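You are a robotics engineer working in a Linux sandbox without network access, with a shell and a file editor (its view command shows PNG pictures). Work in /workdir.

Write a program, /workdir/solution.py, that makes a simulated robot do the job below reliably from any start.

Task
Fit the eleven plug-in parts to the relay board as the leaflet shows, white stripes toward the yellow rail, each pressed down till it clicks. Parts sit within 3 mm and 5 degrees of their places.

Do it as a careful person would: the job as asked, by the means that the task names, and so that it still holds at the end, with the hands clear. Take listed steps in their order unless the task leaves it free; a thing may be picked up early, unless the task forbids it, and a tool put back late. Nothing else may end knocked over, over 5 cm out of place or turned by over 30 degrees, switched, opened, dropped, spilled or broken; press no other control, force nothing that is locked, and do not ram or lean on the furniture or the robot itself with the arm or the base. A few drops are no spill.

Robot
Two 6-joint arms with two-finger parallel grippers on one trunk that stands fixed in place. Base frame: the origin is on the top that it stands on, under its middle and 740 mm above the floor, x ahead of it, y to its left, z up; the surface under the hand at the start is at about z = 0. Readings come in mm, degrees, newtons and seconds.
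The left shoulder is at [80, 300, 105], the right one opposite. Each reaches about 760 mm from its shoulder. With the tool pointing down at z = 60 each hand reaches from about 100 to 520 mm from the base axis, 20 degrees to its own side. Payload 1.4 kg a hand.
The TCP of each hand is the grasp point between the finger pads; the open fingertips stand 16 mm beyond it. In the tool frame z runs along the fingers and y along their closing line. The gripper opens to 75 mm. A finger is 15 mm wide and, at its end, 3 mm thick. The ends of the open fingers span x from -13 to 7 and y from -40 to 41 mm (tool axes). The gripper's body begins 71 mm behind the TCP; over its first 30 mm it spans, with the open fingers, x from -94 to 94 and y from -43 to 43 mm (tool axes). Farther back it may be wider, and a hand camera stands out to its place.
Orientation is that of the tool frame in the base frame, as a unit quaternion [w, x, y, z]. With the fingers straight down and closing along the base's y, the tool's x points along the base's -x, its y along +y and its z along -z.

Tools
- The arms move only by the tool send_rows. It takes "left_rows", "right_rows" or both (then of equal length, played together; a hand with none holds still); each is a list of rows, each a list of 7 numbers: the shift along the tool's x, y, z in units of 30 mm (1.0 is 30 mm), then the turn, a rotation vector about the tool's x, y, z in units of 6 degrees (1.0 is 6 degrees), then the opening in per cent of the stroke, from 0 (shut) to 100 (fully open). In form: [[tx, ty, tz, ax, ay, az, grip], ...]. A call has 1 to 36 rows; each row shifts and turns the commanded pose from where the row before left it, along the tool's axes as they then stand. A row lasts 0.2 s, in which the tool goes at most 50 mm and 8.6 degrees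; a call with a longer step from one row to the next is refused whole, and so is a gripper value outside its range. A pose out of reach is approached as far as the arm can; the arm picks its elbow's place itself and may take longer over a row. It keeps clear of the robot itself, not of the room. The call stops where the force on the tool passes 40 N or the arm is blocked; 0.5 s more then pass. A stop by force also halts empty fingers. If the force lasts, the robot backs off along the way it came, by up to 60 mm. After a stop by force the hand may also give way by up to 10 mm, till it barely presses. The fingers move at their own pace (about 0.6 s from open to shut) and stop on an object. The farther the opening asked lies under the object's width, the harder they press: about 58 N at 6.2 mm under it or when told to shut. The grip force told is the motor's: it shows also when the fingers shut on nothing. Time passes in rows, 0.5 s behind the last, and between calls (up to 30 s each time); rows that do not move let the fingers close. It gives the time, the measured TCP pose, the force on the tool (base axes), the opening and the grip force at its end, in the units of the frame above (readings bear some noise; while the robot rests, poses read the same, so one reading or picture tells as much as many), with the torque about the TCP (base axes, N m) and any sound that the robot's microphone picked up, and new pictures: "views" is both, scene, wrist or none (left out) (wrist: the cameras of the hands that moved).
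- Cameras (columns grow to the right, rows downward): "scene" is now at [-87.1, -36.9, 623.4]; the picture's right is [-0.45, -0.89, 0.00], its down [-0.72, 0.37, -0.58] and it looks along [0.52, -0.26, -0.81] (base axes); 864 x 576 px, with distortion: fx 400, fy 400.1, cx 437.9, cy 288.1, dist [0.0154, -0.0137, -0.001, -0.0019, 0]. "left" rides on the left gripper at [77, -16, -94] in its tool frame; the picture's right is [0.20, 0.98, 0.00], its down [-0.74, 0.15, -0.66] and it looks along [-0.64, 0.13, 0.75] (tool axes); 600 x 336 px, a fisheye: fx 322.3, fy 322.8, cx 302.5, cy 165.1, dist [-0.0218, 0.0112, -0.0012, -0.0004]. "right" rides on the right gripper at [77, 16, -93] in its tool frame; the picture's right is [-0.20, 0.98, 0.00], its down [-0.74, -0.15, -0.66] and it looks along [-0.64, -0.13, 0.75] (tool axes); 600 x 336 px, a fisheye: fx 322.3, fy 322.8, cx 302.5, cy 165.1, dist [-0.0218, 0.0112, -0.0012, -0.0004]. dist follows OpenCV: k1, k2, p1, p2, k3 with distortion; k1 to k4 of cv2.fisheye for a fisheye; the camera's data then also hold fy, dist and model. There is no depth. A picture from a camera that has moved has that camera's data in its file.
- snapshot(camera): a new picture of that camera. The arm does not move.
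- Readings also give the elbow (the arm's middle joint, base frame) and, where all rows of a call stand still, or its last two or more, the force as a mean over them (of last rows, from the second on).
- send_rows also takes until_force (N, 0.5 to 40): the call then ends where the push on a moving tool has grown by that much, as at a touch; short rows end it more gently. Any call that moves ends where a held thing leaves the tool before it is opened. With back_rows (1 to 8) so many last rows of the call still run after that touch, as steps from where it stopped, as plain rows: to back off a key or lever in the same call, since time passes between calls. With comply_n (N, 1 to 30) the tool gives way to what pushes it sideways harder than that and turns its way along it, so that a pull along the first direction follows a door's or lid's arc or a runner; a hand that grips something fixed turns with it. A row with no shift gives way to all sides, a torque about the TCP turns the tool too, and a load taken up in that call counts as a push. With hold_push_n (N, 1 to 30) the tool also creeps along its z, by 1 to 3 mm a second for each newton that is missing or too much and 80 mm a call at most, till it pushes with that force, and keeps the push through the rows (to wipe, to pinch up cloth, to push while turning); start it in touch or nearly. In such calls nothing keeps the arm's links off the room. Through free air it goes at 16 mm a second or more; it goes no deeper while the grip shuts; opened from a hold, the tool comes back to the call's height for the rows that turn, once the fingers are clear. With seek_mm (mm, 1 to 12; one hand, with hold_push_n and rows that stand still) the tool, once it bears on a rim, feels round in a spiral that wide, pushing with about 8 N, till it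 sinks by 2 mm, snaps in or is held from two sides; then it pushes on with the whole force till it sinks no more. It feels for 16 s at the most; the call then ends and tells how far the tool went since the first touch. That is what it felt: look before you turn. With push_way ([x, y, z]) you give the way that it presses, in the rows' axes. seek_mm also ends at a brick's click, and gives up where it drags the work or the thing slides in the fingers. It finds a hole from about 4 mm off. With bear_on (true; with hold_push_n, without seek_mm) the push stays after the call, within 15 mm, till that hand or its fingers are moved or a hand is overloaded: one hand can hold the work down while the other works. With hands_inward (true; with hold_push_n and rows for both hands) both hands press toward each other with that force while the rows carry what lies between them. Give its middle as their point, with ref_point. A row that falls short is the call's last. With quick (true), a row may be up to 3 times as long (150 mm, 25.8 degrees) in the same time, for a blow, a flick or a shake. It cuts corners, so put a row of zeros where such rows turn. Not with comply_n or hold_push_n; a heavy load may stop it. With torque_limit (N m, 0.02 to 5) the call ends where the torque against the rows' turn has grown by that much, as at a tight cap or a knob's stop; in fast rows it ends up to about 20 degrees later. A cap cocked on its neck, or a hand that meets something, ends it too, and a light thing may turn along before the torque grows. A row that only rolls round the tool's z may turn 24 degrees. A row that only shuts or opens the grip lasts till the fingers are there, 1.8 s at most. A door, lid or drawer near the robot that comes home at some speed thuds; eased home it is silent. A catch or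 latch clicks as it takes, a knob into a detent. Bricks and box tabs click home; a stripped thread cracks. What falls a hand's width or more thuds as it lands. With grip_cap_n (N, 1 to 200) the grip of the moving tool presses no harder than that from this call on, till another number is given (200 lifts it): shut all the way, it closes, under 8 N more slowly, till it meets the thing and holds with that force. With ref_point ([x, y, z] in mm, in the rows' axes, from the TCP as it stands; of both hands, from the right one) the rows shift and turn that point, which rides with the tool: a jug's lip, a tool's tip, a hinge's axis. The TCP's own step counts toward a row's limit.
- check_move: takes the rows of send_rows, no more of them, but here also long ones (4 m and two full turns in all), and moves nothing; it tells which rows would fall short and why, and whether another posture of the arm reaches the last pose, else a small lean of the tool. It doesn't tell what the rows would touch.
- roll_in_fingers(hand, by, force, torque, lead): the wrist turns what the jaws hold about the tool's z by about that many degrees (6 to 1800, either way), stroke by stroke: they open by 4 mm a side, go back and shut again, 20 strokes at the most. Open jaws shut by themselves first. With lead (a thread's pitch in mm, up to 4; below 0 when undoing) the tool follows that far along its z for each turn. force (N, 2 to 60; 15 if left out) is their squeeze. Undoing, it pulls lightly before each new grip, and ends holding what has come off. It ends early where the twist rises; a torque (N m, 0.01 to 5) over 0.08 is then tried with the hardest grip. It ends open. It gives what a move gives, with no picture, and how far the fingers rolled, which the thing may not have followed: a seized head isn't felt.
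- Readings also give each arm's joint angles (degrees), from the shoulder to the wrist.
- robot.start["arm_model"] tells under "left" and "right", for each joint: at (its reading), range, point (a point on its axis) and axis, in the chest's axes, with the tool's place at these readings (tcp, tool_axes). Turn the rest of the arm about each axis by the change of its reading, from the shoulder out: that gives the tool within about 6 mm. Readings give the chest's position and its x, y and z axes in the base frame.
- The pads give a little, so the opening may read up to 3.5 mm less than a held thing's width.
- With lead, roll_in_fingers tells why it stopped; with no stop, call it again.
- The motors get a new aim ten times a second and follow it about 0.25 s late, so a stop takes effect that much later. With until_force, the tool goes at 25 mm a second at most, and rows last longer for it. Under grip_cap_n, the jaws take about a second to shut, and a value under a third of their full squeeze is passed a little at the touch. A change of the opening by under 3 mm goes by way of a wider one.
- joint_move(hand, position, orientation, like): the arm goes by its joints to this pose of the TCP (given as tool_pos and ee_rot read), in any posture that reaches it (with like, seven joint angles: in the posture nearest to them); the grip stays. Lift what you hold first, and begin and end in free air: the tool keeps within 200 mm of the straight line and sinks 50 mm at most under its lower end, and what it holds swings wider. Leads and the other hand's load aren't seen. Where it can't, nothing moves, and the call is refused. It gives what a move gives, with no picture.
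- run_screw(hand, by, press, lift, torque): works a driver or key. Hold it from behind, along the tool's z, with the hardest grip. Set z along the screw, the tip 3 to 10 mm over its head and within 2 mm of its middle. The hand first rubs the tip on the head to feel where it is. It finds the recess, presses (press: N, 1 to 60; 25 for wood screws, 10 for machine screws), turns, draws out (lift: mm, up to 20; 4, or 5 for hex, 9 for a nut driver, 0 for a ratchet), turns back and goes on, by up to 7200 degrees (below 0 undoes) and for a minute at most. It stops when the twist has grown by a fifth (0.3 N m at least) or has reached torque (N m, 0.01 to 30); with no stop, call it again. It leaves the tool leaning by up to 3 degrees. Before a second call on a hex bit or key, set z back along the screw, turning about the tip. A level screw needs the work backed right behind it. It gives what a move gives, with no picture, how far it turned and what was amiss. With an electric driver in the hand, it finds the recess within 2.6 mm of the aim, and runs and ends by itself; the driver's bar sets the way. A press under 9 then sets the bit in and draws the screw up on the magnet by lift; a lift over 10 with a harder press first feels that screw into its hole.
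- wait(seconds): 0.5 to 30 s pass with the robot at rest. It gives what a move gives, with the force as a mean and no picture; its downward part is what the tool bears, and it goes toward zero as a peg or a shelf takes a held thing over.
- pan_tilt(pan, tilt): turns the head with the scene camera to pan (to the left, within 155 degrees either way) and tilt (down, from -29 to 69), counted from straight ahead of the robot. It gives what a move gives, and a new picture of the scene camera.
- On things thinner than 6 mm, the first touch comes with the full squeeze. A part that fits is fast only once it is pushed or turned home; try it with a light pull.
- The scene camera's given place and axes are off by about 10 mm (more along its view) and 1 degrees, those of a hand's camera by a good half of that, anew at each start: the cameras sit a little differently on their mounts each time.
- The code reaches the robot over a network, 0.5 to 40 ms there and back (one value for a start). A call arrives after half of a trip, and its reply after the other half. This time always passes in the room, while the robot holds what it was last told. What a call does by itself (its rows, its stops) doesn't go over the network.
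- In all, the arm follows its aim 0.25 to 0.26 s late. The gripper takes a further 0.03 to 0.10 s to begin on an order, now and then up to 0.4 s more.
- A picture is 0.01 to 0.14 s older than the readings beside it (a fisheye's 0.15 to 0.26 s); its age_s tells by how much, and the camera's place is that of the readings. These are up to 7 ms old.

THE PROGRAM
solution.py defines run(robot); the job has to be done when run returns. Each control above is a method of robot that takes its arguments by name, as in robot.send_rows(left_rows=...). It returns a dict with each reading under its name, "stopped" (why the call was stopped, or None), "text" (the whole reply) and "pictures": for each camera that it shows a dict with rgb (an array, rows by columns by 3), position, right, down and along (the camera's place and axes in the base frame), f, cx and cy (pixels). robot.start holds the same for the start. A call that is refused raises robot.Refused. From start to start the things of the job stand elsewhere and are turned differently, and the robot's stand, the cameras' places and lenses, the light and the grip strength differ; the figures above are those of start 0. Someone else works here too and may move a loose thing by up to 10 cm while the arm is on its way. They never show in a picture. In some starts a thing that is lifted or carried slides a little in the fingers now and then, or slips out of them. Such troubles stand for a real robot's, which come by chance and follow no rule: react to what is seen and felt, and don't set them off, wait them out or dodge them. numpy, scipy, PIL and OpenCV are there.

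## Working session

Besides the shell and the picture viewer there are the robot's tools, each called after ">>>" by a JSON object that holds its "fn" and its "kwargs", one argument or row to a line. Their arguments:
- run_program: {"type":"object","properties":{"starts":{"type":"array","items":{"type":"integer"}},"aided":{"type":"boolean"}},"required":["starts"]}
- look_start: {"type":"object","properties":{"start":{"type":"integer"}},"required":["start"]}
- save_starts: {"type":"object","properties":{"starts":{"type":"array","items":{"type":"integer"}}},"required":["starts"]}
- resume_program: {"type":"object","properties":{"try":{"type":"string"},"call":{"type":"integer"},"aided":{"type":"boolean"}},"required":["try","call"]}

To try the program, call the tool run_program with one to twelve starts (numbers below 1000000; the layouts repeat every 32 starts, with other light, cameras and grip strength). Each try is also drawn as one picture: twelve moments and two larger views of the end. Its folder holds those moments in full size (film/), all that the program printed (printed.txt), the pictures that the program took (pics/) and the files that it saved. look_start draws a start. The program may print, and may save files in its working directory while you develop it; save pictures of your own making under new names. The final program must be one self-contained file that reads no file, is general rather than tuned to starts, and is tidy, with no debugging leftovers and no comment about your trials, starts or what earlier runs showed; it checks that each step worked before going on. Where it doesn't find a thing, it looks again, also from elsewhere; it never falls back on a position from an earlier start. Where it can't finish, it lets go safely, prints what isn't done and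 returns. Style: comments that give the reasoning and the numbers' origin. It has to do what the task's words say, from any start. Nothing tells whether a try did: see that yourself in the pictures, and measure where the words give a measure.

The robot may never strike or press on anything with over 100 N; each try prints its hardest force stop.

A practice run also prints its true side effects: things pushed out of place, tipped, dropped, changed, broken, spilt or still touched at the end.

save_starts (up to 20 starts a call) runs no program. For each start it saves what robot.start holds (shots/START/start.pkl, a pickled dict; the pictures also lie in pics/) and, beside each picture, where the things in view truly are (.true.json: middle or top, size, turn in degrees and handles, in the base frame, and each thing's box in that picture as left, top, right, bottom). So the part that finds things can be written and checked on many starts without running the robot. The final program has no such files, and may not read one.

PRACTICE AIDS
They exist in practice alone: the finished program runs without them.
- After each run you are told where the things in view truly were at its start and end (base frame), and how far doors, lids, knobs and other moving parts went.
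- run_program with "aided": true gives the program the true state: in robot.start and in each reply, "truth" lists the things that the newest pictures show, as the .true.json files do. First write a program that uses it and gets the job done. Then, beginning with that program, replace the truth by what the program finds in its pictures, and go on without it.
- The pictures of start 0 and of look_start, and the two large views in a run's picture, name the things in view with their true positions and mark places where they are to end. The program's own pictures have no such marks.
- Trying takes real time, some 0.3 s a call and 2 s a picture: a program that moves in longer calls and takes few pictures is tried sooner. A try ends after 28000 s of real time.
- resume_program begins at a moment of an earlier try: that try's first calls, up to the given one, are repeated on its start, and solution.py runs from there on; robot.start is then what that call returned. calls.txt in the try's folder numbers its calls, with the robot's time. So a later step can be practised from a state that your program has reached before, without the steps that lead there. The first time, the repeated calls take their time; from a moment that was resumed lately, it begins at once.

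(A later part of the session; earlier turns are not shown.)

```bash
cd /workdir; export OMP_NUM_THREADS=1 OPENBLAS_NUM_THREADS=1; sed -n '/== F1/,/== F2/p' runs/026_start32/log.txt | cut -c1-215; sed -n '/== X1/,$p' runs/026_start13/log.txt | head -30| cut -c1-250
```

```text
== F1 call 111 pic 32 t 193 cpu 28
inspect 35 red [216.2 -37.7  12. ] -> red fuse [212.  -27.2   4.3] yaw 62 tilt 88 | true red fuse [211.0, -27.0, 5.0] -118.0 88
  recheck 36 [-0.6 -0.8  0.1  0.1  0.1 -0.1] 0.94/0.81/937 red fuse [211.4 -28.    4.3] yaw 62 tilt 88 | true red fuse [211.0, -27.0, 5.0] -118.0 88
  picked 131 right  width 28.9 of 30.0 [ 0.  2. 12.] [ 0.   1.  -0.3]
  load 37 True [-0.   0.2  0.2  0.4 -0.5 -0.6] 0.88/0.39/753 0.88/0.38/754
PRINT setback at F1: the red fuse cannot go anywhere as it is held
  approach 138 short 4.8 [-3.2  1.9  5.3]
  aside 140 [ 135.8 -106.8    4.1]
inspect 39 red [ 135.8 -106.8    4.1] -> red fuse [125.8 -96.2   4.5] yaw 47 tilt 88 | true red fuse [126.0, -96.0, 5.0] 47.0 88
  recheck 40 [-0.7 -0.   1.1 -0.1 -0.1  0. ] 0.95/0.85/942 red fuse [125.1 -96.2   5.6] yaw 47 tilt 88 | true red fuse [126.0, -96.0, 5.0] 47.0 88
  picked 156 right  width 28.9 of 30.0 [ 0.   0.  20.2] [-0.  -0.9 -0.5]
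  load 41 True [ 0.3  0.1 -0.4 -0.1 -2.   0.2] 0.77/0.86/781 0.76/0.84/768
  load 42 True [-0.2 -0.   0.4 -0.1 -0.2  0.2] 0.87/0.62/788 0.72/0.35/723
  load 43 True [-0.1  0.   0.2 -0.1 -0.7  0.1] 0.79/0.91/784 0.78/0.92/780
  push 198 red fuse False 3:6.8 o3:5.4 7:2.5 12:-1.9 17:2.2 22:1.8 27:1.5 o3:1.6 7:-0.4 12:-2.6 17:1.9 22:0.0! 27:-0.1 o3:-0.1 7:-1.2 12:-3.2 17:0.2 22:-0.2 27:-0.7 end [-1.  -1.  -1.   0.2  1.2 -0. ] F [-4.9 -1.8  
   ! 199 {'heard': 'pop'}
  load 44 True [-0.2  0.   0.5 -0.1 -0.4 -0.2] 0.85/0.73/791 0.85/0.69/795
PRINT setback at F1: the red fuse cannot be seated as it now sits
  approach 206 short 4.9 [-3.8 -2.   5.7]
  aside 208 [ 131.9 -105.    13.8]
inspect 46 red [ 131.9 -105.    13.8] -> red fuse [121.2 -92.5   4.5] yaw 30 tilt 88 | true red fuse [121.0, -92.0, 5.0] -150.0 88
  recheck 47 [-0.1  0.7  0.2 -0.4 -0.3  0.2] 0.90/0.83/812 red fuse [121.1 -91.8   4.6] yaw 30 tilt 88 | true red fuse [121.0, -92.0, 5.0] -150.0 88
  picked 221 right  width 27.8 of 30.0 [ 0.   2.  14.2] [0.  1.  0.3]
  load 48 True [-0.6  0.  -0.5 -0.  -1.5 -0.1] 0.54/0.47/407 0.54/0.48/410
  load 49 True [-0.   0.   0.2 -0.   0.1 -0.1] 0.79/0.52/579 0.79/0.52/581
  approach 231 short 5.5 [0.9 0.2 6.4]
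  recheck 50 [-0.8  0.1 -0.2 -0.5  0.2 -0.2] 0.90/0.89/832 red fuse [220.1 111.3   4.2] yaw -30 tilt 88 | true red fuse [221.0, 111.0, 5.0] 150.0 88
  set down 235
calibrated left 5 pic 55 [0. 1. 3. 1. 2.] [ 16.8 -10.9  -3.7   0.   -0.8  -0.8] [1.1 0.  0.9 1.5 1.2 0.9]
  recheck 56 [-1.1 -1.3  1.1  0.   0.  -0.4] 0.94/0.89/951 red fuse [219.  110.    5.3] yaw -31 tilt 88 | true red fuse [221.0, 111.0, 5.0] 150.0 88
  picked 261 left  width 29.4 of 30.0 [ 0.   0.  20.2] [ 0.   0.9 -0.5]
  load 57 True [ 0.4 -0.1  0.3  0.1 -1.1 -0.5] 0.94/0.87/910 0.94/0.87/913
  load 58 True [ 0.1  0.  -0.1 -0.1 -0.2 -0.1] 0.94/0.81/897 0.94/0.81/899
  approach 270 short 5.3 [-0.4 -2.2  6.3]
  recheck 59 [ 0.   0.4  0.6 -0.1  0.  -0. ] 0.94/0.83/926 red fuse [309.8 348.9   5. ] yaw 0 tilt 87 | true red fuse [311.0, 352.0, 5.0] -179.0 88
  set down 274
  recheck 60 [ 0.2 -0.3  0.3 -0.  -0.   0.1] 0.94/0.79/914 red fuse [310.  348.5   5.2] yaw 0 tilt 87 | true red fuse [311.0, 352.0, 5.0] -179.0 88
  picked 285 left  width 29.3 of 30.0 [ 0.   0.  20.2] [ 0.   0.9 -0.5]
  load 61 True [-0.3 -0.1  0.3 -0.4 -0.5  0.5] 0.93/0.80/882 0.93/0.80/881
  load 62 True [-0.4  0.1  0.6 -0.  -1.2  0.1] 0.90/0.77/830 0.88/0.69/810
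  load 63 True [-0.1 -0.   0.2 -0.  -0.   0.1] 0.88/0.91/849 0.86/0.89/838
  push 304 red fuse True 3:5.0 o3:3.4 7:-0.8 12:-2.8 17:-7.2! end [-3.6  0.2 -7.4  0.9  1.  -0.5] F [-0.5  3.  14.5] z [ 0.9 -0.  -0.5]
  seated 64 red fuse True 0.55/0.80/589 0.55/0.80/589
== F2 call 309 pic 64 t 505 cpu 64
== X1 call 374 pic 87 t 655 cpu 102
inspect 89 green [ 454.1 -274.5   12. ] -> 6-way terminal block [ 441.4 -271.6   13.2] yaw -129 tilt 0 | true six-way t [441.0, -271.0, 13.0] -128.0 0
inspect 91 green [335.2 227.6  12. ] -> 4-way terminal block [327.7 230.9  13.3] yaw -63 tilt 0 | true four-way  [328.0, 230.0, 13.0] -63.0 0
inspect 93 green [ 360.2 -643.7   12. ] -> 3-way terminal block [ 353.4 -646.4   12.7] yaw -153 tilt 0 | true three-way [353.0, -646.0, 13.0] -154.0 0
  recheck 94 [ 0.2  0.  -0.1  0.2 -0.3 -0.7] 1.00/0.68/456 3-way terminal block [ 353.6 -646.3   12.6] yaw -154 tilt 0 | true three-way [353.0, -646.0, 13.0] -154.0 0
  picked 405 right  width 13.7 of 14.2 [ 1.  -0.  15.4] [ 0.  0. -1.]
  load 95 True [-0.2 -0.   0.   0.6 -0.4 -0. ] 0.84/0.52/353 0.84/0.53/355
  load 96 True [-0.1  0.  -0.1 -0.1  0.4  0.2] 0.56/0.29/85 0.54/0.29/84
  load 97 True [ 9.3  0.4 -7.1  0.5 36.2 -0.1] 0.44/0.29/51 0.63/0.31/69
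  push 435 3-way terminal block False 3:3.2 o3:-1.8 7:-3.3 12:-4.0 17:-4.9 22:-5.4 27:-9.2 o3:-2.5 7:-3.7 12:-4.4 17:-5.0 22:-5.6 27:-8.4 o3:-2.1 7:-3.8 12:-4.4 17:-4.9 22:-5.4 27:-8.2 end [-17.9 -17.5  -7.6  -3.8   4.8   0.2] F [ 1.2  1.3 20.9] z [-
  load 98 True [-0.   0.3  0.   0.1  0.1  0.1] 0.49/0.19/154 0.47/0.29/162
  push 461 3-way terminal block False 3:2.0 o3:0.2 7:-2.0 12:-4.3 17:-5.0 22:-5.6 27:-9.8 o3:-2.4 7:-3.5 12:-4.1 17:-4.6 22:-5.4 27:-8.9 o3:-2.3 7:-3.1 12:-3.7 17:-4.5 22:-5.0 27:-8.3 end [-18.9 -14.6  -7.7  -3.9   4.2  -0.2] F [ 1.   0.9 21.2] z [-0
  load 99 True [ 0.  -0.  -0.1 -0.  -0.   0.2] 0.63/0.15/164 0.66/0.13/157
  push 489 3-way terminal block False 3:0.5 o3:0.1 7:-3.5 12:-4.4 17:-5.3 22:-5.9 27:-10.1 o3:-2.5 7:-3.1 12:-4.1 17:-4.5 22:-5.2 27:-8.6 o3:-2.5 7:-3.4 12:-4.0 17:-4.5 22:-5.2 27:-8.6 end [-18.8 -15.3  -8.   -3.7   4.4  -0.3] F [ 0.9 -1.2 20.2] z [-
PRINT setback at X1: the 3-way terminal block does not go into X1
  approach 496 short 4.3 [-1.7  1.5  5.2]
  aside 498 [172.8 -82.5  13. ]
inspect 103 green [172.8 -82.5  13. ] -> 3-way terminal block [151.5 -72.7   7.6] yaw 43 tilt 90 | true three-way [152.0, -73.0, 8.0] 148.0 90
  recheck 104 [ 1.   0.  -0.6  0.1 -0.2 -1.1] 0.97/0.56/462 3-way terminal block [152.5 -72.7   7.1] yaw 37 tilt 90 | true three-way [152.0, -73.0, 8.0] 148.0 90
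  picked 519 right  width 13.7 of 14.2 [ 5.   0.  15.4] [ 1.  0. -0.]
  load 105 True [-0.   0.2  0.1  0.   0.2  0.4] 0.96/0.48/432 0.92/0.49/432
  load 106 True [ 0.1 -0.1 -0.2  0.1  0.2  0.2] 0.81/0.59/374 0.83/0.40/346
  approach 528 short 4.4 [0.1 0.  5.2]
  recheck 107 [ 0.  -0.  -0.4 -0.  -0.1 -1.5] 0.95/0.66/466 3-way terminal block [163.2  71.1   7.3] yaw -2 tilt 90 | true three-way [164.0, 70.0, 8.0] -32.0 90
  set down 532
 X 537 108 recheck the 3-way terminal block is not where it was -1.02/0.00/-222
 X 537 108 pick the 3-way terminal block is not where it was -1.02/0.00/-222
PRINT setback at X1: the 3-way terminal block is not where it was
look round 111 gre(90,54) 2 0
inspect 115 green [90.1 54.9 12. ] -> 3-way terminal block [78.  59.6  7.6] yaw -156 tilt 90 | true three-way [78.0, 61.0, 8.0] -49.0 90
```

```bash
cd /workdir; wc -l src/*; cat src/10_* src/20_* src/22_* src/30_* src/40_*
```

```text
   218 src/10_geometry.py
    71 src/20_models.py
   124 src/22_parts.py
   220 src/30_picture.py
   277 src/40_arm.py
   138 src/44_survey.py
   200 src/46_room.py
   134 src/50_find.py
   199 src/52_locate.py
    59 src/54_spot.py
   274 src/60_cell.py
   196 src/64_inventory.py
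   131 src/70_grasp.py
    92 src/72_rough.py
    69 src/74_plan.py
   199 src/78_hands.py
   350 src/82_job.py
  2951 total
import collections
import contextlib
import copy
import functools
import heapq
import itertools

import cv2
import numpy as np
from scipy.linalg import block_diag
from scipy.spatial import ConvexHull, KDTree
from scipy.spatial.transform import Rotation

UP = np.array([0.0, 0.0, 1.0])


class Setback(Exception):
    """A step did not work out; the caller may try another way."""


class Stuck(Exception):
    """An arm is stopped at every move; more tries could do harm."""


# ------------------------------------------------------------------------------ poses
# Lengths are in mm. A pose is a 4 x 4 matrix; angles are in degrees unless said otherwise.

def turn(rotvec):
    """Rotation matrix of a rotation vector in radians."""
    return cv2.Rodrigues(np.asarray(rotvec, float))[0]


def rotvec_of(rotation):
    return Rotation.from_matrix(rotation).as_rotvec()


def angle_of(rotation):
    return np.degrees(np.arccos(np.clip((np.trace(rotation[:3, :3]) - 1) / 2, -1, 1)))


def about_x(angle):
    return turn([np.radians(angle), 0, 0])


def about_y(angle):
    return turn([0, np.radians(angle), 0])


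def about_z(angle):
    return turn([0, 0, np.radians(angle)])


def pose(rotation=np.eye(3), position=(0, 0, 0)):
    result = np.eye(4)
    result[:3, :3] = rotation
    result[:3, 3] = position
    return result


def inverse(frame):
    return pose(frame[:3, :3].T, -frame[:3, :3].T @ frame[:3, 3])


def apply(frame, points):
    return np.asarray(points, float) @ frame[:3, :3].T + frame[:3, 3]


def shifted(frame, shift):
    return pose(frame[:3, :3], frame[:3, 3] + shift)


def twisted(frame, twist, pivot):
    """The frame shifted by twist[:3] and turned about the pivot by twist[3:] (radians)."""
    rotation = turn(twist[3:])
    return pose(rotation, pivot - rotation @ pivot + twist[:3]) @ frame


def twist_between(start, end, pivot):
    """The twist for which twisted(start, twist, pivot) is end."""
    motion = end @ inverse(start)
    return np.r_[apply(motion, pivot) - pivot, rotvec_of(motion[:3, :3])]


def unit(vectors):
    vectors = np.asarray(vectors, float)
    return vectors / (np.linalg.norm(vectors, axis=-1, keepdims=True) + 1e-12)


def heading_of(vector):
    return np.degrees(np.arctan2(vector[1], vector[0]))


def wrapped(angle):
    return (angle + 180) % 360 - 180


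def grid_in(low, high, step):
    ticks = [np.linspace(a, b, int(np.ceil((b - a) / step)) + 1) for a, b in zip(low, high)]
    return np.array(list(itertools.product(*ticks)))


def stiffness(shift, angle):
    """Information matrix of a twist, from its standard deviations in mm and degrees."""
    return np.diag(np.r_[np.ones(3) * shift, np.radians(np.ones(3) * angle)] ** -2.0)


# ----------------------------------------------------------------------------- shapes
# Colours of surfaces that face up, in pictures balanced so that the bench has BENCH_COLOUR.

BENCH_COLOUR = np.array([116.0, 134.0, 142.0])
MATERIALS = dict(
    bench=BENCH_COLOUR, pcb=(32, 100, 55), rail=(210, 170, 45), steel=(155, 152, 140),
    black=(40, 38, 38), beige=(195, 170, 140), header=(48, 118, 60), hole=(15, 15, 15),
    white=(220, 214, 200), orange=(220, 122, 45), blue=(80, 148, 208), red=(200, 42, 36),
    yellow=(220, 180, 32), purple=(110, 52, 135), green=(60, 148, 82), finger=(54, 53, 52),
    pink=(210, 148, 148), metal=(150, 148, 140), paper=(215, 210, 198), pins=(120, 125, 110))
MATERIAL = {name: index for index, name in enumerate(MATERIALS)}
COLOURS = np.array(list(MATERIALS.values()), float)


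def box(material, xs, ys, zs):
    return material, np.array(list(itertools.product(xs, ys, zs)), float)


def span(middle, half):
    return middle - half, middle + half


def cylinder(material, x, y, radius, zs, sides=12):
    angles = (np.arange(sides) + 0.5) * 2 * np.pi / sides
    return material, np.array([[x + radius * np.cos(a), y + radius * np.sin(a), z]
                               for a in angles for z in zs])


class Shape:
    """A union of convex solids, each given as (material, corner points)."""

    def __init__(self, solids, spacing=2.0):
        self.solids = solids
        self.corners = np.vstack([points for _, points in solids])
        planes, lines, count = [], [], 0
        for _, points in solids:
            facets = ConvexHull(points).equations
            repeated = np.tril(np.abs(facets[:, None] - facets).max(2) < 1e-4, -1).any(1)
            planes.append(facets[~repeated])
            touches = (np.abs(points @ planes[-1][:, :3].T + planes[-1][:, 3]) < 1e-4) * 1
            lines.append(count + np.argwhere(np.tril(touches @ touches.T >= 2, -1)))
            count += len(points)
        sizes = [len(faces) for faces in planes]
        self.planes = np.vstack(planes)
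        self.first = np.cumsum([0] + sizes[:-1])
        self.faces = self.first[:, None] + np.minimum(np.arange(max(sizes)),
                                                      np.array(sizes)[:, None] - 1)
        self.material = np.repeat([MATERIAL[name] for name, _ in solids], sizes)
        self.middles = np.array([(p.max(0) + p.min(0)) / 2 for _, p in solids])
        self.radii = np.array([np.linalg.norm(p - middle, axis=1).max() + 0.1
                               for (_, p), middle in zip(solids, self.middles)])
        self.low, self.high = self.corners.min(0), self.corners.max(0)
        self.middle = (self.low + self.high) / 2
        self.hull = self.corners[ConvexHull(self.corners).vertices]
        self._sample_edges(np.vstack(lines), spacing)

    def _sample_edges(self, lines, spacing):
        """Points along the edges; long edges get them up to three times as far apart."""
        lengths = np.linalg.norm(self.corners[lines[:, 1]] - self.corners[lines[:, 0]], axis=1)
        counts = (lengths / np.clip(lengths / 25, spacing, 3 * spacing)).astype(int)
        counts = np.where(lengths < 1.2, 0, np.maximum(counts, 1))
        ends = np.repeat(lines, counts, axis=0)
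        share = np.concatenate([(np.arange(n) + 0.5) / max(n, 1) for n in counts])[:, None]
        points = self.corners[ends[:, 0]] * (1 - share) + self.corners[ends[:, 1]] * share
        outside = self.distance(points) > -1e-3
        self.edge_ends, self.edge_share = ends[outside], share[outside]
        self.edge_points = points[outside]
        self.edge_ways = unit(self.corners[ends[:, 1]] - self.corners[ends[:, 0]])[outside]

    def distance(self, points):
        """Distance of points from the shape (a lower bound); negative inside."""
        heights = self.planes[:, :3] @ points.T + self.planes[:, 3:]
        return heights[self.faces].max(1).min(0)

    def cast(self, origin, rays):
        """Depth and face of the first hit of each ray; inf and -1 where it misses."""
        depth, face = np.full(len(rays), np.inf), np.full(len(rays), -1)
        toward = self.middles - origin
        ray, solid = np.nonzero(np.maximum(rays @ toward.T, 0) ** 2
                                > (toward ** 2).sum(1) - self.radii ** 2)
        if len(ray):
            heights = self.planes[:, :3] @ origin + self.planes[:, 3]
            planes = self.faces[solid]
            slope = np.einsum("ijk,ik->ij", self.planes[planes, :3], rays[ray]) + 1e-12
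            reach = -heights[planes] / slope
            entries = np.where(slope < 0, reach, -np.inf)
            entry = entries.max(1)
            hits = np.flatnonzero((entry > 0) & (entry < np.where(slope > 0, reach, np.inf).min(1)))
            hits = hits[np.argsort(-entry[hits])]
            depth[ray[hits]] = entry[hits]
            face[ray[hits]] = planes[hits, entries[hits].argmax(1)]
        return depth, face


def cast(bodies, origin, rays):
    """Depth, body index, material and normal of what the rays meet among (shape, pose) pairs."""
    depth, body = np.full(len(rays), 1e5), np.full(len(rays), -1)
    material, normal = np.full(len(rays), MATERIAL["bench"]), np.tile(UP, (len(rays), 1))
    for index, (shape, frame) in enumerate(bodies):
        rotation = frame[:3, :3]
        reach, face = shape.cast((origin - frame[:3, 3]) @ rotation, rays @ rotation)
        nearer = np.flatnonzero(reach < depth)
        depth[nearer], body[nearer] = reach[nearer], index
        material[nearer] = shape.material[face[nearer]]
        normal[nearer] = shape.planes[face[nearer], :3] @ rotation.T
    return depth, body, material, normal


def shaded(material, normal):
    """Expected colour: the light comes from above, upright faces get about 0.62 of it."""
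    return COLOURS[material] * (0.62 + 0.38 * np.clip(normal[:, 2:], -0.3, 1))


# ------------------------------------------------------------------------ the hardware
# The measures below were taken from close pictures of the board, the parts and the fingers.
# Board frame: origin on the bench under the board's middle, x to the right when the yellow
# rail is in front, y away from the rail.

PCB_TOP = 24.0
# name: x, y, half width, half depth, rim above the PCB, material
SOCKETS = {
    "K1": (-84, 46, 12.7, 15.75, 15.4, "black"), "K2": (-34, 46, 12.7, 15.75, 15.4, "black"),
    "K3": (16, 46, 12.7, 15.75, 15.4, "black"), "K4": (66, 46, 12.7, 15.75, 15.4, "black"),
    "F1": (-84, -6, 16.7, 6.75, 15.4, "black"), "F2": (-28, -6, 16.7, 6.75, 15.4, "black"),
    "U1": (36, -6, 22.45, 14.95, 16.0, "beige"), "BZ1": (98, -12, 13.0, 16.45, 15.8, "beige"),
    "X1": (-84, -56, 10.0, 6.85, 9.0, "header"), "X2": (-24, -56, 17.5, 6.85, 9.0, "header"),
    "X3": (40, -56, 12.5, 6.85, 9.0, "header")}
SOCKET_FLOOR = PCB_TOP + 8.3
# The slots in the sockets' floors, by the socket's first letter: x, y, half length.
SLOTS = {"K": [(0, 9, 2.6), (-5.5, 1, 2.6), (5.5, 1, 2.6), (-5.5, -9, 2.6), (5.5, -9, 2.6)],
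         "F": [(-8, 0, 4.7), (8, 0, 4.7)], "U": [(0, 7.9, 8.1), (0, -7.9, 15.7)],
         "B": [(0, 7, 2.1), (-5, -6, 2.1), (5, -6, 2.1)], "X": []}


def board_base():
    """The fixture's plate, the PCB and the two rails."""
    return [box("steel", (-147, 147), (-90, 90), (0, 4)),
            box("pcb", (-124.6, 124.6), (-78, 78), (PCB_TOP - 1.6, PCB_TOP)),
            box("rail", (-125, 125), (-88, -78), (4, PCB_TOP + 0.4)),
            box("steel", (-125, 125), (78, 88), (4, PCB_TOP + 0.1))]


def socket_solids(name):
    """Four walls that slope inward at the top, a floor, and its slots."""
    x, y, wide, deep, rim, material = SOCKETS[name]
    profile = [(0, PCB_TOP), (0, PCB_TOP + rim), (2, PCB_TOP + rim - 3), (2, PCB_TOP)]
    solids = []
    for side in (-1, 1):
        for signs in ([(-1, side), (1, side)], [(side, -1), (side, 1)]):
            solids.append((material, np.array([[x + a * (wide - inset), y + b * (deep - inset), z]
                                               for a, b in signs for inset, z in profile])))
    if SLOTS[name[0]]:
        solids.append(box(material, span(x, wide - 2), span(y, deep - 2), (PCB_TOP, SOCKET_FLOOR)))
    return solids + [box("hole", span(x + a, half), span(y + b, 0.9),
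                         (SOCKET_FLOOR - 1, SOCKET_FLOOR + 0.05)) for a, b, half in SLOTS[name[0]]]


BOARD = Shape(board_base() + [s for name in SOCKETS for s in socket_solids(name)], 2.5)
# Boxes that hold all of the board: plate, PCB with rails, the two clamps, and the sockets.
BOARD_LIMITS = ([((-147, -90, -10), (147, 90, 4)), ((-125, -88, 0), (125, 88, PCB_TOP + 0.4)),
                 ((-143, -62, 0), (-118, -36, PCB_TOP + 8)), ((118, -62, 0), (143, -36, PCB_TOP + 8))]
                + [((x - wide, y - deep, 0), (x + wide, y + deep, PCB_TOP + rim))
                   for x, y, wide, deep, rim, _ in SOCKETS.values()])
KITTING_BLOCK = Shape([box("pink", (-85, 85), (-70, 70), (0, 12))])
# The leaflet is a card that leans back by 25 degrees from the front edge of its flat foot.
CARD = pose(about_x(-25), (0, -96.5, 0))
LEAFLET = Shape([("paper", apply(CARD, box("paper", (-210, 210), (0, 1), (0, 292))[1]))], 4)

# Tool frame: z along the fingers, y along their closing line, the camera on the +x side.
# Sections of a finger from its tip backward: z, back x, front x, inner y, outer y.
FINGER_SECTIONS = [(13.9, -6.6, 5.4, 0, 2.9), (-13.2, -29.6, 5.7, 0.8, 7.5),
                   (-50.8, -63.6, 5.8, 3.2, 23.2), (-64.3, -63.6, 4.9, 3.2, 24.1)]
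FINGERTIP = 16.0


@functools.lru_cache(None)
def finger_shape(opening):
    solids = []
    for side in (-1, 1):
        rings = [[[x, side * (y + opening / 2), z] for x in (back, front) for y in (inner, outer)]
                 for z, back, front, inner, outer in FINGER_SECTIONS]
        solids += [("finger", np.vstack(pair)) for pair in zip(rings, rings[1:])]
    return Shape(solids)

# Part frame: origin under the middle of the pins' ends, z up, the white stripe toward -y.
# The first solid of each part is its body, whose underside comes to rest in the socket.

def stripe(half, ys, z):
    return box("white", span(0, half), ys, (z - 0.5, z + 0.1))


def relay_solids(colour):
    return ([box(colour, span(0, 10.3), span(0, 13.5), (6.5, 38)), stripe(9.1, (-12.2, -7), 38)]
            + [box("metal", span(x, 2), span(y, 0.4), (0, 9)) for x, y, _ in SLOTS["K"]])


def fuse_solids(colour):
    return ([box(colour, span(0, 14.4), span(0, 3.85), (6.5, 24.8)),
             box(colour, span(0, 15), span(0, 4.7), (24.8, 28))]
            + [box("metal", span(x, 4.1), span(0, 0.4), (0, 9)) for x, _, _ in SLOTS["F"]])


def processor_solids():
    return ([box("purple", span(0, 20), span(0, 12.2), (6.75, 23.4)), stripe(18.1, (-12, -7.4), 23.4),
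             box("metal", span(0, 12), (-5.4, 9.5), (22.4, 26))]
            + [box("pins", span(x, half - 0.6), span(y, 0.4), (0, 7)) for x, y, half in SLOTS["U"]])


def buzzer_solids():
    return ([box("black", span(0, 10.3), span(0, 14), (7, 18.35)), stripe(9.15, (-12.9, -8.1), 18.35),
             cylinder("black", 0, 3.2, 9.86, (17.35, 31), 20)]
            + [box("metal", span(x, 1.3), span(y, 0.4), (0, 7)) for x, y, _ in SLOTS["B"]])


def terminal_solids(ways):
    half = 2.5 * ways
    solids = [box("green", span(0, half), span(0, 7.1), (9.9, 26)), stripe(half - 0.6, (-6.8, -2.55), 26),
              box("green", span(0, half), (-3.4, 5), (0, 9.9)), box("green", span(0, 1.1), (5, 6.75), (0, 9.9))]
    for x in 5 * np.arange(ways) - 2.5 * (ways - 1):
        solids += [box("hole", span(x, 1.5), (-7.2, -6), (12.5, 18.5)),
                   cylinder("pins", x, 2.8, 1.9, (25, 26.1), 6)]
    return solids


def spread_directions(count):
    heights = 1 - (2 * np.arange(count) + 1) / count
    angles = np.arange(count) * np.pi * (3 - 5 ** 0.5)
    rings = np.sqrt(1 - heights ** 2)
< truncated lines 354-649 >
...ue = np.concatenate([np.where(edges.crease, 0.3, 1) for edges in self.edges])
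        self.matched = (close * due).sum()
        self.share = self.matched / max(due.sum(), 1)


# ---------------------------------------------------------------------------- the arms
# A posture is six angles: heading, shoulder, elbow, wrist pitch, wrist yaw (0 is straight)
# and roll. The lengths are those of robot.start["arm_model"], the same for both arms.

BASES = {"left": np.array([60.0, 300.0, 0.0]), "right": np.array([60.0, -300.0, 0.0])}
SHOULDER_OUT, SHOULDER_UP = 20.4, 104.7
UPPER_ARM, FOREARM, CROOK, WRIST_LINK = 264.0, 251.9, 13.77, 73.65
WRIST_TO_TCP = np.array([44.0, 0.0, 166.4])
# The joints' ranges. The elbow keeps 15 degrees (4.5 mm of reach) from straight, where the
# force reckoned from the motors runs wild and would stop the arm.
JOINT_LOW = np.array([-148.0, -88.0, CROOK + 15, -88.0, -88.0, -118.0])
JOINT_HIGH = np.array([148.0, 118.0, 175.0, 88.0, 88.0, 118.0])
STROKE = 75.0
# The motors act as springs of this many N m per radian (measured against a seated part).
JOINT_SPRINGS = np.array([80, 80, 80, 10, 10, 10])
# How far a joint truly stands from its reading: an offset (degrees), a give under gravity
# (degrees per N m) and a play (degrees). These are measured values for this type of arm, and
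# their spreads; the offsets have to be found anew each time.
USUAL_ERRORS = np.array([[0] * 6, [0, 0.02, 0, 0.35, 0, 0], [-0.11, 0, 0, -0.04, -0.06, -0.08]])
ERROR_SPREADS = np.array([[2.5] * 6, [1e-3, 0.05, 0.1, 0.2, 0.25, 1e-3], [0.05] * 6])
# The hand cameras as drawn: place, and the picture's right and line of sight, in tool axes.
MOUNTS = {"left": ((77.45, -16.2, -93.8), (0.2026, 0.9793, -0.0004), (-0.6432, 0.1334, 0.754)),
          "right": ((77.42, 16.09, -93.74), (-0.2029, 0.9792, 0.0), (-0.643, -0.1332, 0.7542))}
# Raised (the left) and turned aside (the right), an arm leaves the bench free for the other
# and for the head to see.
PARKED = {"left": np.array([-10, -20, 65, 15, 0, 0.0]), "right": np.array([-105, -5, 95, 60, 0, 0.0])}


def drawn_mount(hand):
    place, right, along = MOUNTS[hand]
    axes = np.array([right, np.cross(along, right), along]).T
    return pose(Rotation.from_matrix(axes).as_matrix(), place)


def arm_plane(heading):
    """Outward and leftward unit vectors for headings in radians, given as a column."""
    zero = np.zeros_like(heading)
    return (np.concatenate([np.cos(heading), np.sin(heading), zero], -1),
            np.concatenate([-np.sin(heading), np.cos(heading), zero], -1))


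def chain(hand, postures):
    """Tool poses, a point on each joint's axis, and these axes, for any array of postures."""
    heading, shoulder, elbow, pitch, yaw, roll = np.moveaxis(np.radians(postures)[..., None], -2, 0)
    out, left = arm_plane(heading)

    def way(lean):
        return out * np.sin(lean) + UP * np.cos(lean)

    lean = shoulder + elbow + pitch
    links = [BASES[hand] + 0 * out, SHOULDER_OUT * out + SHOULDER_UP * UP, UPPER_ARM * way(shoulder),
             FOREARM * way(shoulder + elbow - np.radians(CROOK)), WRIST_LINK * way(lean), 0 * out]
    joints = np.cumsum(np.stack(links, -2), -2)
    across, z = way(lean + np.pi / 2), way(lean) * np.cos(yaw) - left * np.sin(yaw)
    x = across * np.cos(roll) + np.cross(z, across) * np.sin(roll)
    tools = np.tile(np.eye(4), (*x.shape[:-1], 1, 1))
    tools[..., :3, :3] = np.stack([x, np.cross(z, x), z], -1)
    tools[..., :3, 3] = joints[..., 5, :] + tools[..., :3, :3] @ WRIST_TO_TCP
    return tools, joints, np.stack([UP + 0 * out, left, left, left, across, z], -2)


def solve_chain(hand, tools):
    """The postures that give these tool poses; out of reach the elbow comes out below its range."""
    x, z = tools[..., :3, 0], tools[..., :3, 2]
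    wrist = tools[..., :3, 3] - tools[..., :3, :3] @ WRIST_TO_TCP - BASES[hand]
    heading = np.arctan2(wrist[..., 1], wrist[..., 0])
    out, left = arm_plane(heading[..., None])
    yaw = np.arcsin(np.clip(-(z * left).sum(-1), -1, 1))
    lean = np.arctan2((z * out).sum(-1), z[..., 2]) % (2 * np.pi)
    across = out * np.cos(lean)[..., None] - UP * np.sin(lean)[..., None]
    roll = np.arctan2((x * np.cross(z, across)).sum(-1), (x * across).sum(-1))
    far = (wrist * out).sum(-1) - SHOULDER_OUT - WRIST_LINK * np.sin(lean)
    high = wrist[..., 2] - SHOULDER_UP - WRIST_LINK * np.cos(lean)
    cosine = (far ** 2 + high ** 2 - UPPER_ARM ** 2 - FOREARM ** 2) / (2 * UPPER_ARM * FOREARM)
    bend = np.arccos(np.clip(cosine, -1, 1))
    shoulder = np.arctan2(far, high) - np.arctan2(FOREARM * np.sin(bend),
                                                  UPPER_ARM + FOREARM * np.cos(bend))
    elbow = bend + np.radians(CROOK) - np.maximum(cosine - 1, 0)
    return np.degrees(np.stack([heading, shoulder, elbow, lean - shoulder - elbow, yaw, roll], -1))


def gravity_torques(hand, postures):
    """Rough joint torques in N m, from masses of 1.3, 1, 0.5 and 0.9 kg along the arm."""
    tools, joints, axes = chain(hand, postures)
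    gripper = joints[..., 5, :] + 56 * tools[..., :3, 2]
    torques = np.zeros(np.shape(postures))
    for place, mass, carried_by in ((joints[..., 2, :], 1.3, 2), (joints[..., 3, :], 1.0, 3),
                                    (joints[..., 4, :], 0.5, 4), (gripper, 0.9, 6)):
        moments = np.cross(place[..., None, :] - joints, -0.00981 * mass * UP)
        torques[..., :carried_by] += (moments * axes).sum(-1)[..., :carried_by]
    return torques


class Arm:
    """One arm. Its methods take and give true poses over a level bench: the readings corrected
    by `errors`, and by `stand`, which is how the robot stands against the bench."""

    ROW_SHIFT, ROW_TURN = 40.0, 7.5     # under the 50 mm and 8.6 degrees that a row may have

    def __init__(self, robot, hand):
        self.robot, self.hand = robot, hand
        self.errors, self.stand = USUAL_ERRORS, np.eye(4)
        self.play, self.read, self.strained, self.refusals = np.zeros(6), None, None, []
        self.take(robot.start)
        # The rows move the commanded pose, which the soft arm only follows.
        self.aim = self.reading
        self.opening, self.parked, self.load, self.sounds, self.halts = STROKE, False, None, "", 0

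    def take(self, reply):
        """Note a reply's readings. The TCP is told more finely than the angles, so it trims them."""
        mirror = -1 if self.hand == "left" else 1
        read = np.delete(reply[self.hand + "_joint angles"], 2) - [0, 0, 0, 0, 90, 0]
        read *= [mirror, 1, 1, 1, mirror, mirror]
        tool, joints, axes = chain(self.hand, read)
        levers = np.radians(np.cross(axes, tool[:3, 3] - joints)).T
        miss = reply[self.hand + "_tool_pos"] - tool[:3, 3]
        read += levers.T @ np.linalg.solve(levers @ levers.T + 4 * np.eye(3), miss)
        if self.read is not None:
            self.play = np.clip(self.play + (read - self.read) / 0.15, -1, 1)
        self.read, self.reading, self.reply = read, chain(self.hand, read)[0], reply
        self.width = reply[self.hand + "_width"]
        self.force = np.array(reply[self.hand + "_ft_force"])

    def causes(self, read):
        """What each row of `errors` is multiplied by at these readings."""
        ones = np.ones(np.shape(read))
        return np.stack([ones, gravity_torques(self.hand, read), ones * self.play], -2)

    def chain(self, postures):
        tools, joints, axes = chain(self.hand, postures)
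        return self.stand @ tools, apply(self.stand, joints), axes @ self.stand[:3, :3].T

    def postures_for(self, tools):
        return solve_chain(self.hand, inverse(self.stand) @ tools)

    def readings_for(self, postures):
        rough = postures - self.errors[0]
        return postures - (self.errors * self.causes(rough)).sum(-2)

    @property
    def base(self):
        return apply(self.stand, BASES[self.hand])

    @property
    def posture(self):
        return self.read + (self.errors * self.causes(self.read)).sum(0)

    @property
    def tool(self):
        return self.chain(self.posture)[0]

    def spare(self, postures):
        """Degrees that are left to the nearest end of a joint's range."""
        read = postures - self.errors[0]
        return np.minimum(read - JOINT_LOW, JOINT_HIGH - read).min(-1)

    def send(self, postures, opening=None, rest=0, anew=False, **options):
        """One row to each posture, then `rest` still rows. True if all of them were played. The
        command keeps its lead over the arm, unless it starts `anew` from where the arm is."""
        if self.strained is not None:
            self.relax()
        self.opening = self.opening if opening is None else float(np.clip(opening, 0, STROKE))
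        return self.play_rows([self.posture, *postures], rest, anew, **options)

    def play_rows(self, postures, rest, anew=False, **options):
        tools = list(chain(self.hand, self.readings_for(np.array(postures)))[0])
        if anew:
            lead = twist_between(tools[0], self.aim, tools[0][:3, 3])
            count = int(max(np.linalg.norm(lead[:3]) / self.ROW_SHIFT,
                            np.degrees(np.linalg.norm(lead[3:])) / self.ROW_TURN)) + 1
            tools[:0] = [twisted(tools[0], share * lead, tools[0][:3, 3])
                         for share in np.arange(count, 0, -1) / count]
        steps = [inverse(before) @ after for before, after in zip(tools, tools[1:])] + [np.eye(4)] * rest
        for first in range(0, len(steps), 36):
            rows = [[*step[:3, 3] / 30, *np.degrees(rotvec_of(step[:3, :3])) / 6, 100 * self.opening / STROKE]
                    for step in steps[first:first + 36]]
            before = self.read
            self.take(self.robot.send_rows(**{self.hand + "_rows": np.array(rows).tolist()}, **options))
            self.sounds += " " + self.reply.get("heard", "")
            self.aim = functools.reduce(np.matmul, steps[first:first + 36], self.aim)
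            shortfall = [text for key, text in self.reply.items() if "out of reach" in key]
            if "would meet" in str(shortfall):
                self.note_refusal(np.array(postures))
            hard = any(words in (self.reply["stopped"] or "") for words in ("passed its limit", "blocked"))
            self.halts = self.halts + 1 if hard or shortfall and np.abs(self.read - before).max() < 0.5 else 0
            if self.halts > 6:
                raise Stuck(f"the {self.hand} arm cannot move")
            if self.reply["stopped"] or shortfall:
                self.aim = self.reading
                return False
        return True

    def note_refusal(self, postures):
        """The robot would not go on through these postures, as it came too near to itself."""
        ahead = postures[min(np.linalg.norm(postures - self.posture, axis=1).argmin() + 1, len(postures) - 1)]
        self.refusals.append((ahead, max(own_gaps(self, ahead[None], self.width)[0], 0) + 4))

    def bear(self, tools, forces, point=(0, 0, 0), rest=1):
        """Press with these forces, a row or more each, at a point of the tool held in these poses:
        each joint is sent past its place by as much as makes its spring give the torque."""
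        tools = np.array(tools)
        postures = self.postures_for(tools)
        aims = postures + self.strain(postures, np.array(forces), (tools @ [*point, 1])[:, :3])
        aims = np.clip(aims, JOINT_LOW + self.errors[0], JOINT_HIGH + self.errors[0])
        stations = [self.posture if self.strained is None else self.strained, *aims]
        done = self.play_rows(stations[:1] + self.through(stations), rest)
        self.strained = aims[-1] if done else None
        if not done:
            self.reset_aim()

    def strain(self, postures, forces, points):
        """The degrees by which the joints' springs are wound up to give forces at these points."""
        _, joints, axes = self.chain(postures)
        levers = np.cross(axes, points[..., None, :] - joints) / 1000
        return np.degrees((levers * forces[..., None, :]).sum(-1) / JOINT_SPRINGS)

    def reset_aim(self):
        """A press that was cut short leaves the command far from the arm, and not known exactly.
        A move by the joints sets it outright."""
        with contextlib.suppress(self.robot.Refused):
            place, turned, angles = (self.reply[self.hand + key] for key in ("_tool_pos", "_ee_rot", "_joint angles"))
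            self.take(self.robot.joint_move(hand=self.hand, position=place, orientation=turned, like=angles))

    def relax(self):
        """Take the command back to where the arm is, so that it presses no more."""
        self.strained = None
        self.play_rows([self.posture], 0, anew=True)

    def through(self, stations):
        return [posture for a, b in zip(stations, stations[1:])
                for posture in self.paced(lambda s, a=a, b=b: a + s * (b - a))]

    def paced(self, path, longest=ROW_SHIFT):
        """The fewest postures along path(0..1) whose steps each fit into a row."""
        for count in itertools.count(1):
            postures = path(np.linspace(0, 1, count + 1)[:, None])
            tools = chain(self.hand, postures)[0]
            shifts = np.linalg.norm(np.diff(tools[:, :3, 3], axis=0), axis=1)
            cosines = ((tools[1:, :3, :3] * tools[:-1, :3, :3]).sum((1, 2)) - 1) / 2
            if shifts.max() <= longest and cosines.min() >= np.cos(np.radians(self.ROW_TURN)):
                return list(postures[1:])

    def swing(self, stations, **options):
        """Go by the joints through these postures."""
        arrived = self.send(self.through([self.posture, *stations]), anew=True, **options)
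        # On average the arm ends at its command, which shows where that truly is.
        pivot = self.aim[:3, 3]
        self.aim = twisted(self.aim, 0.25 * twist_between(self.aim, self.reading, pivot), pivot)
        return arrived

    def come_to_rest(self):
        """A hand's picture is up to 0.26 s older than the readings, and a long swing sways on."""
        for _ in range(4):
            before = self.reading
            self.take(self.robot.wait(seconds=0.5))
            if np.linalg.norm((self.reading - before)[:3, 3]) < 3:
                break

    def slide(self, target, longest=ROW_SHIFT, **options):
        """Go to a tool pose in a straight line."""
        start = self.tool
        twist = twist_between(start, target, start[:3, 3])

        def line(shares):
            tools = np.array([twisted(start, share * twist, start[:3, 3]) for share in shares])
            return self.postures_for(tools)

        return self.send(self.paced(line, longest), **options)

    def settle(self, target, within):
        """The soft joints stop a little short; add what is missing till it is small."""
        for _ in range(4):
            miss = twist_between(self.tool, target, target[:3, 3])
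            if np.linalg.norm(miss * [1, 1, 1, 50, 50, 50]) < within:
                break
            self.slide(target, rest=1)
```

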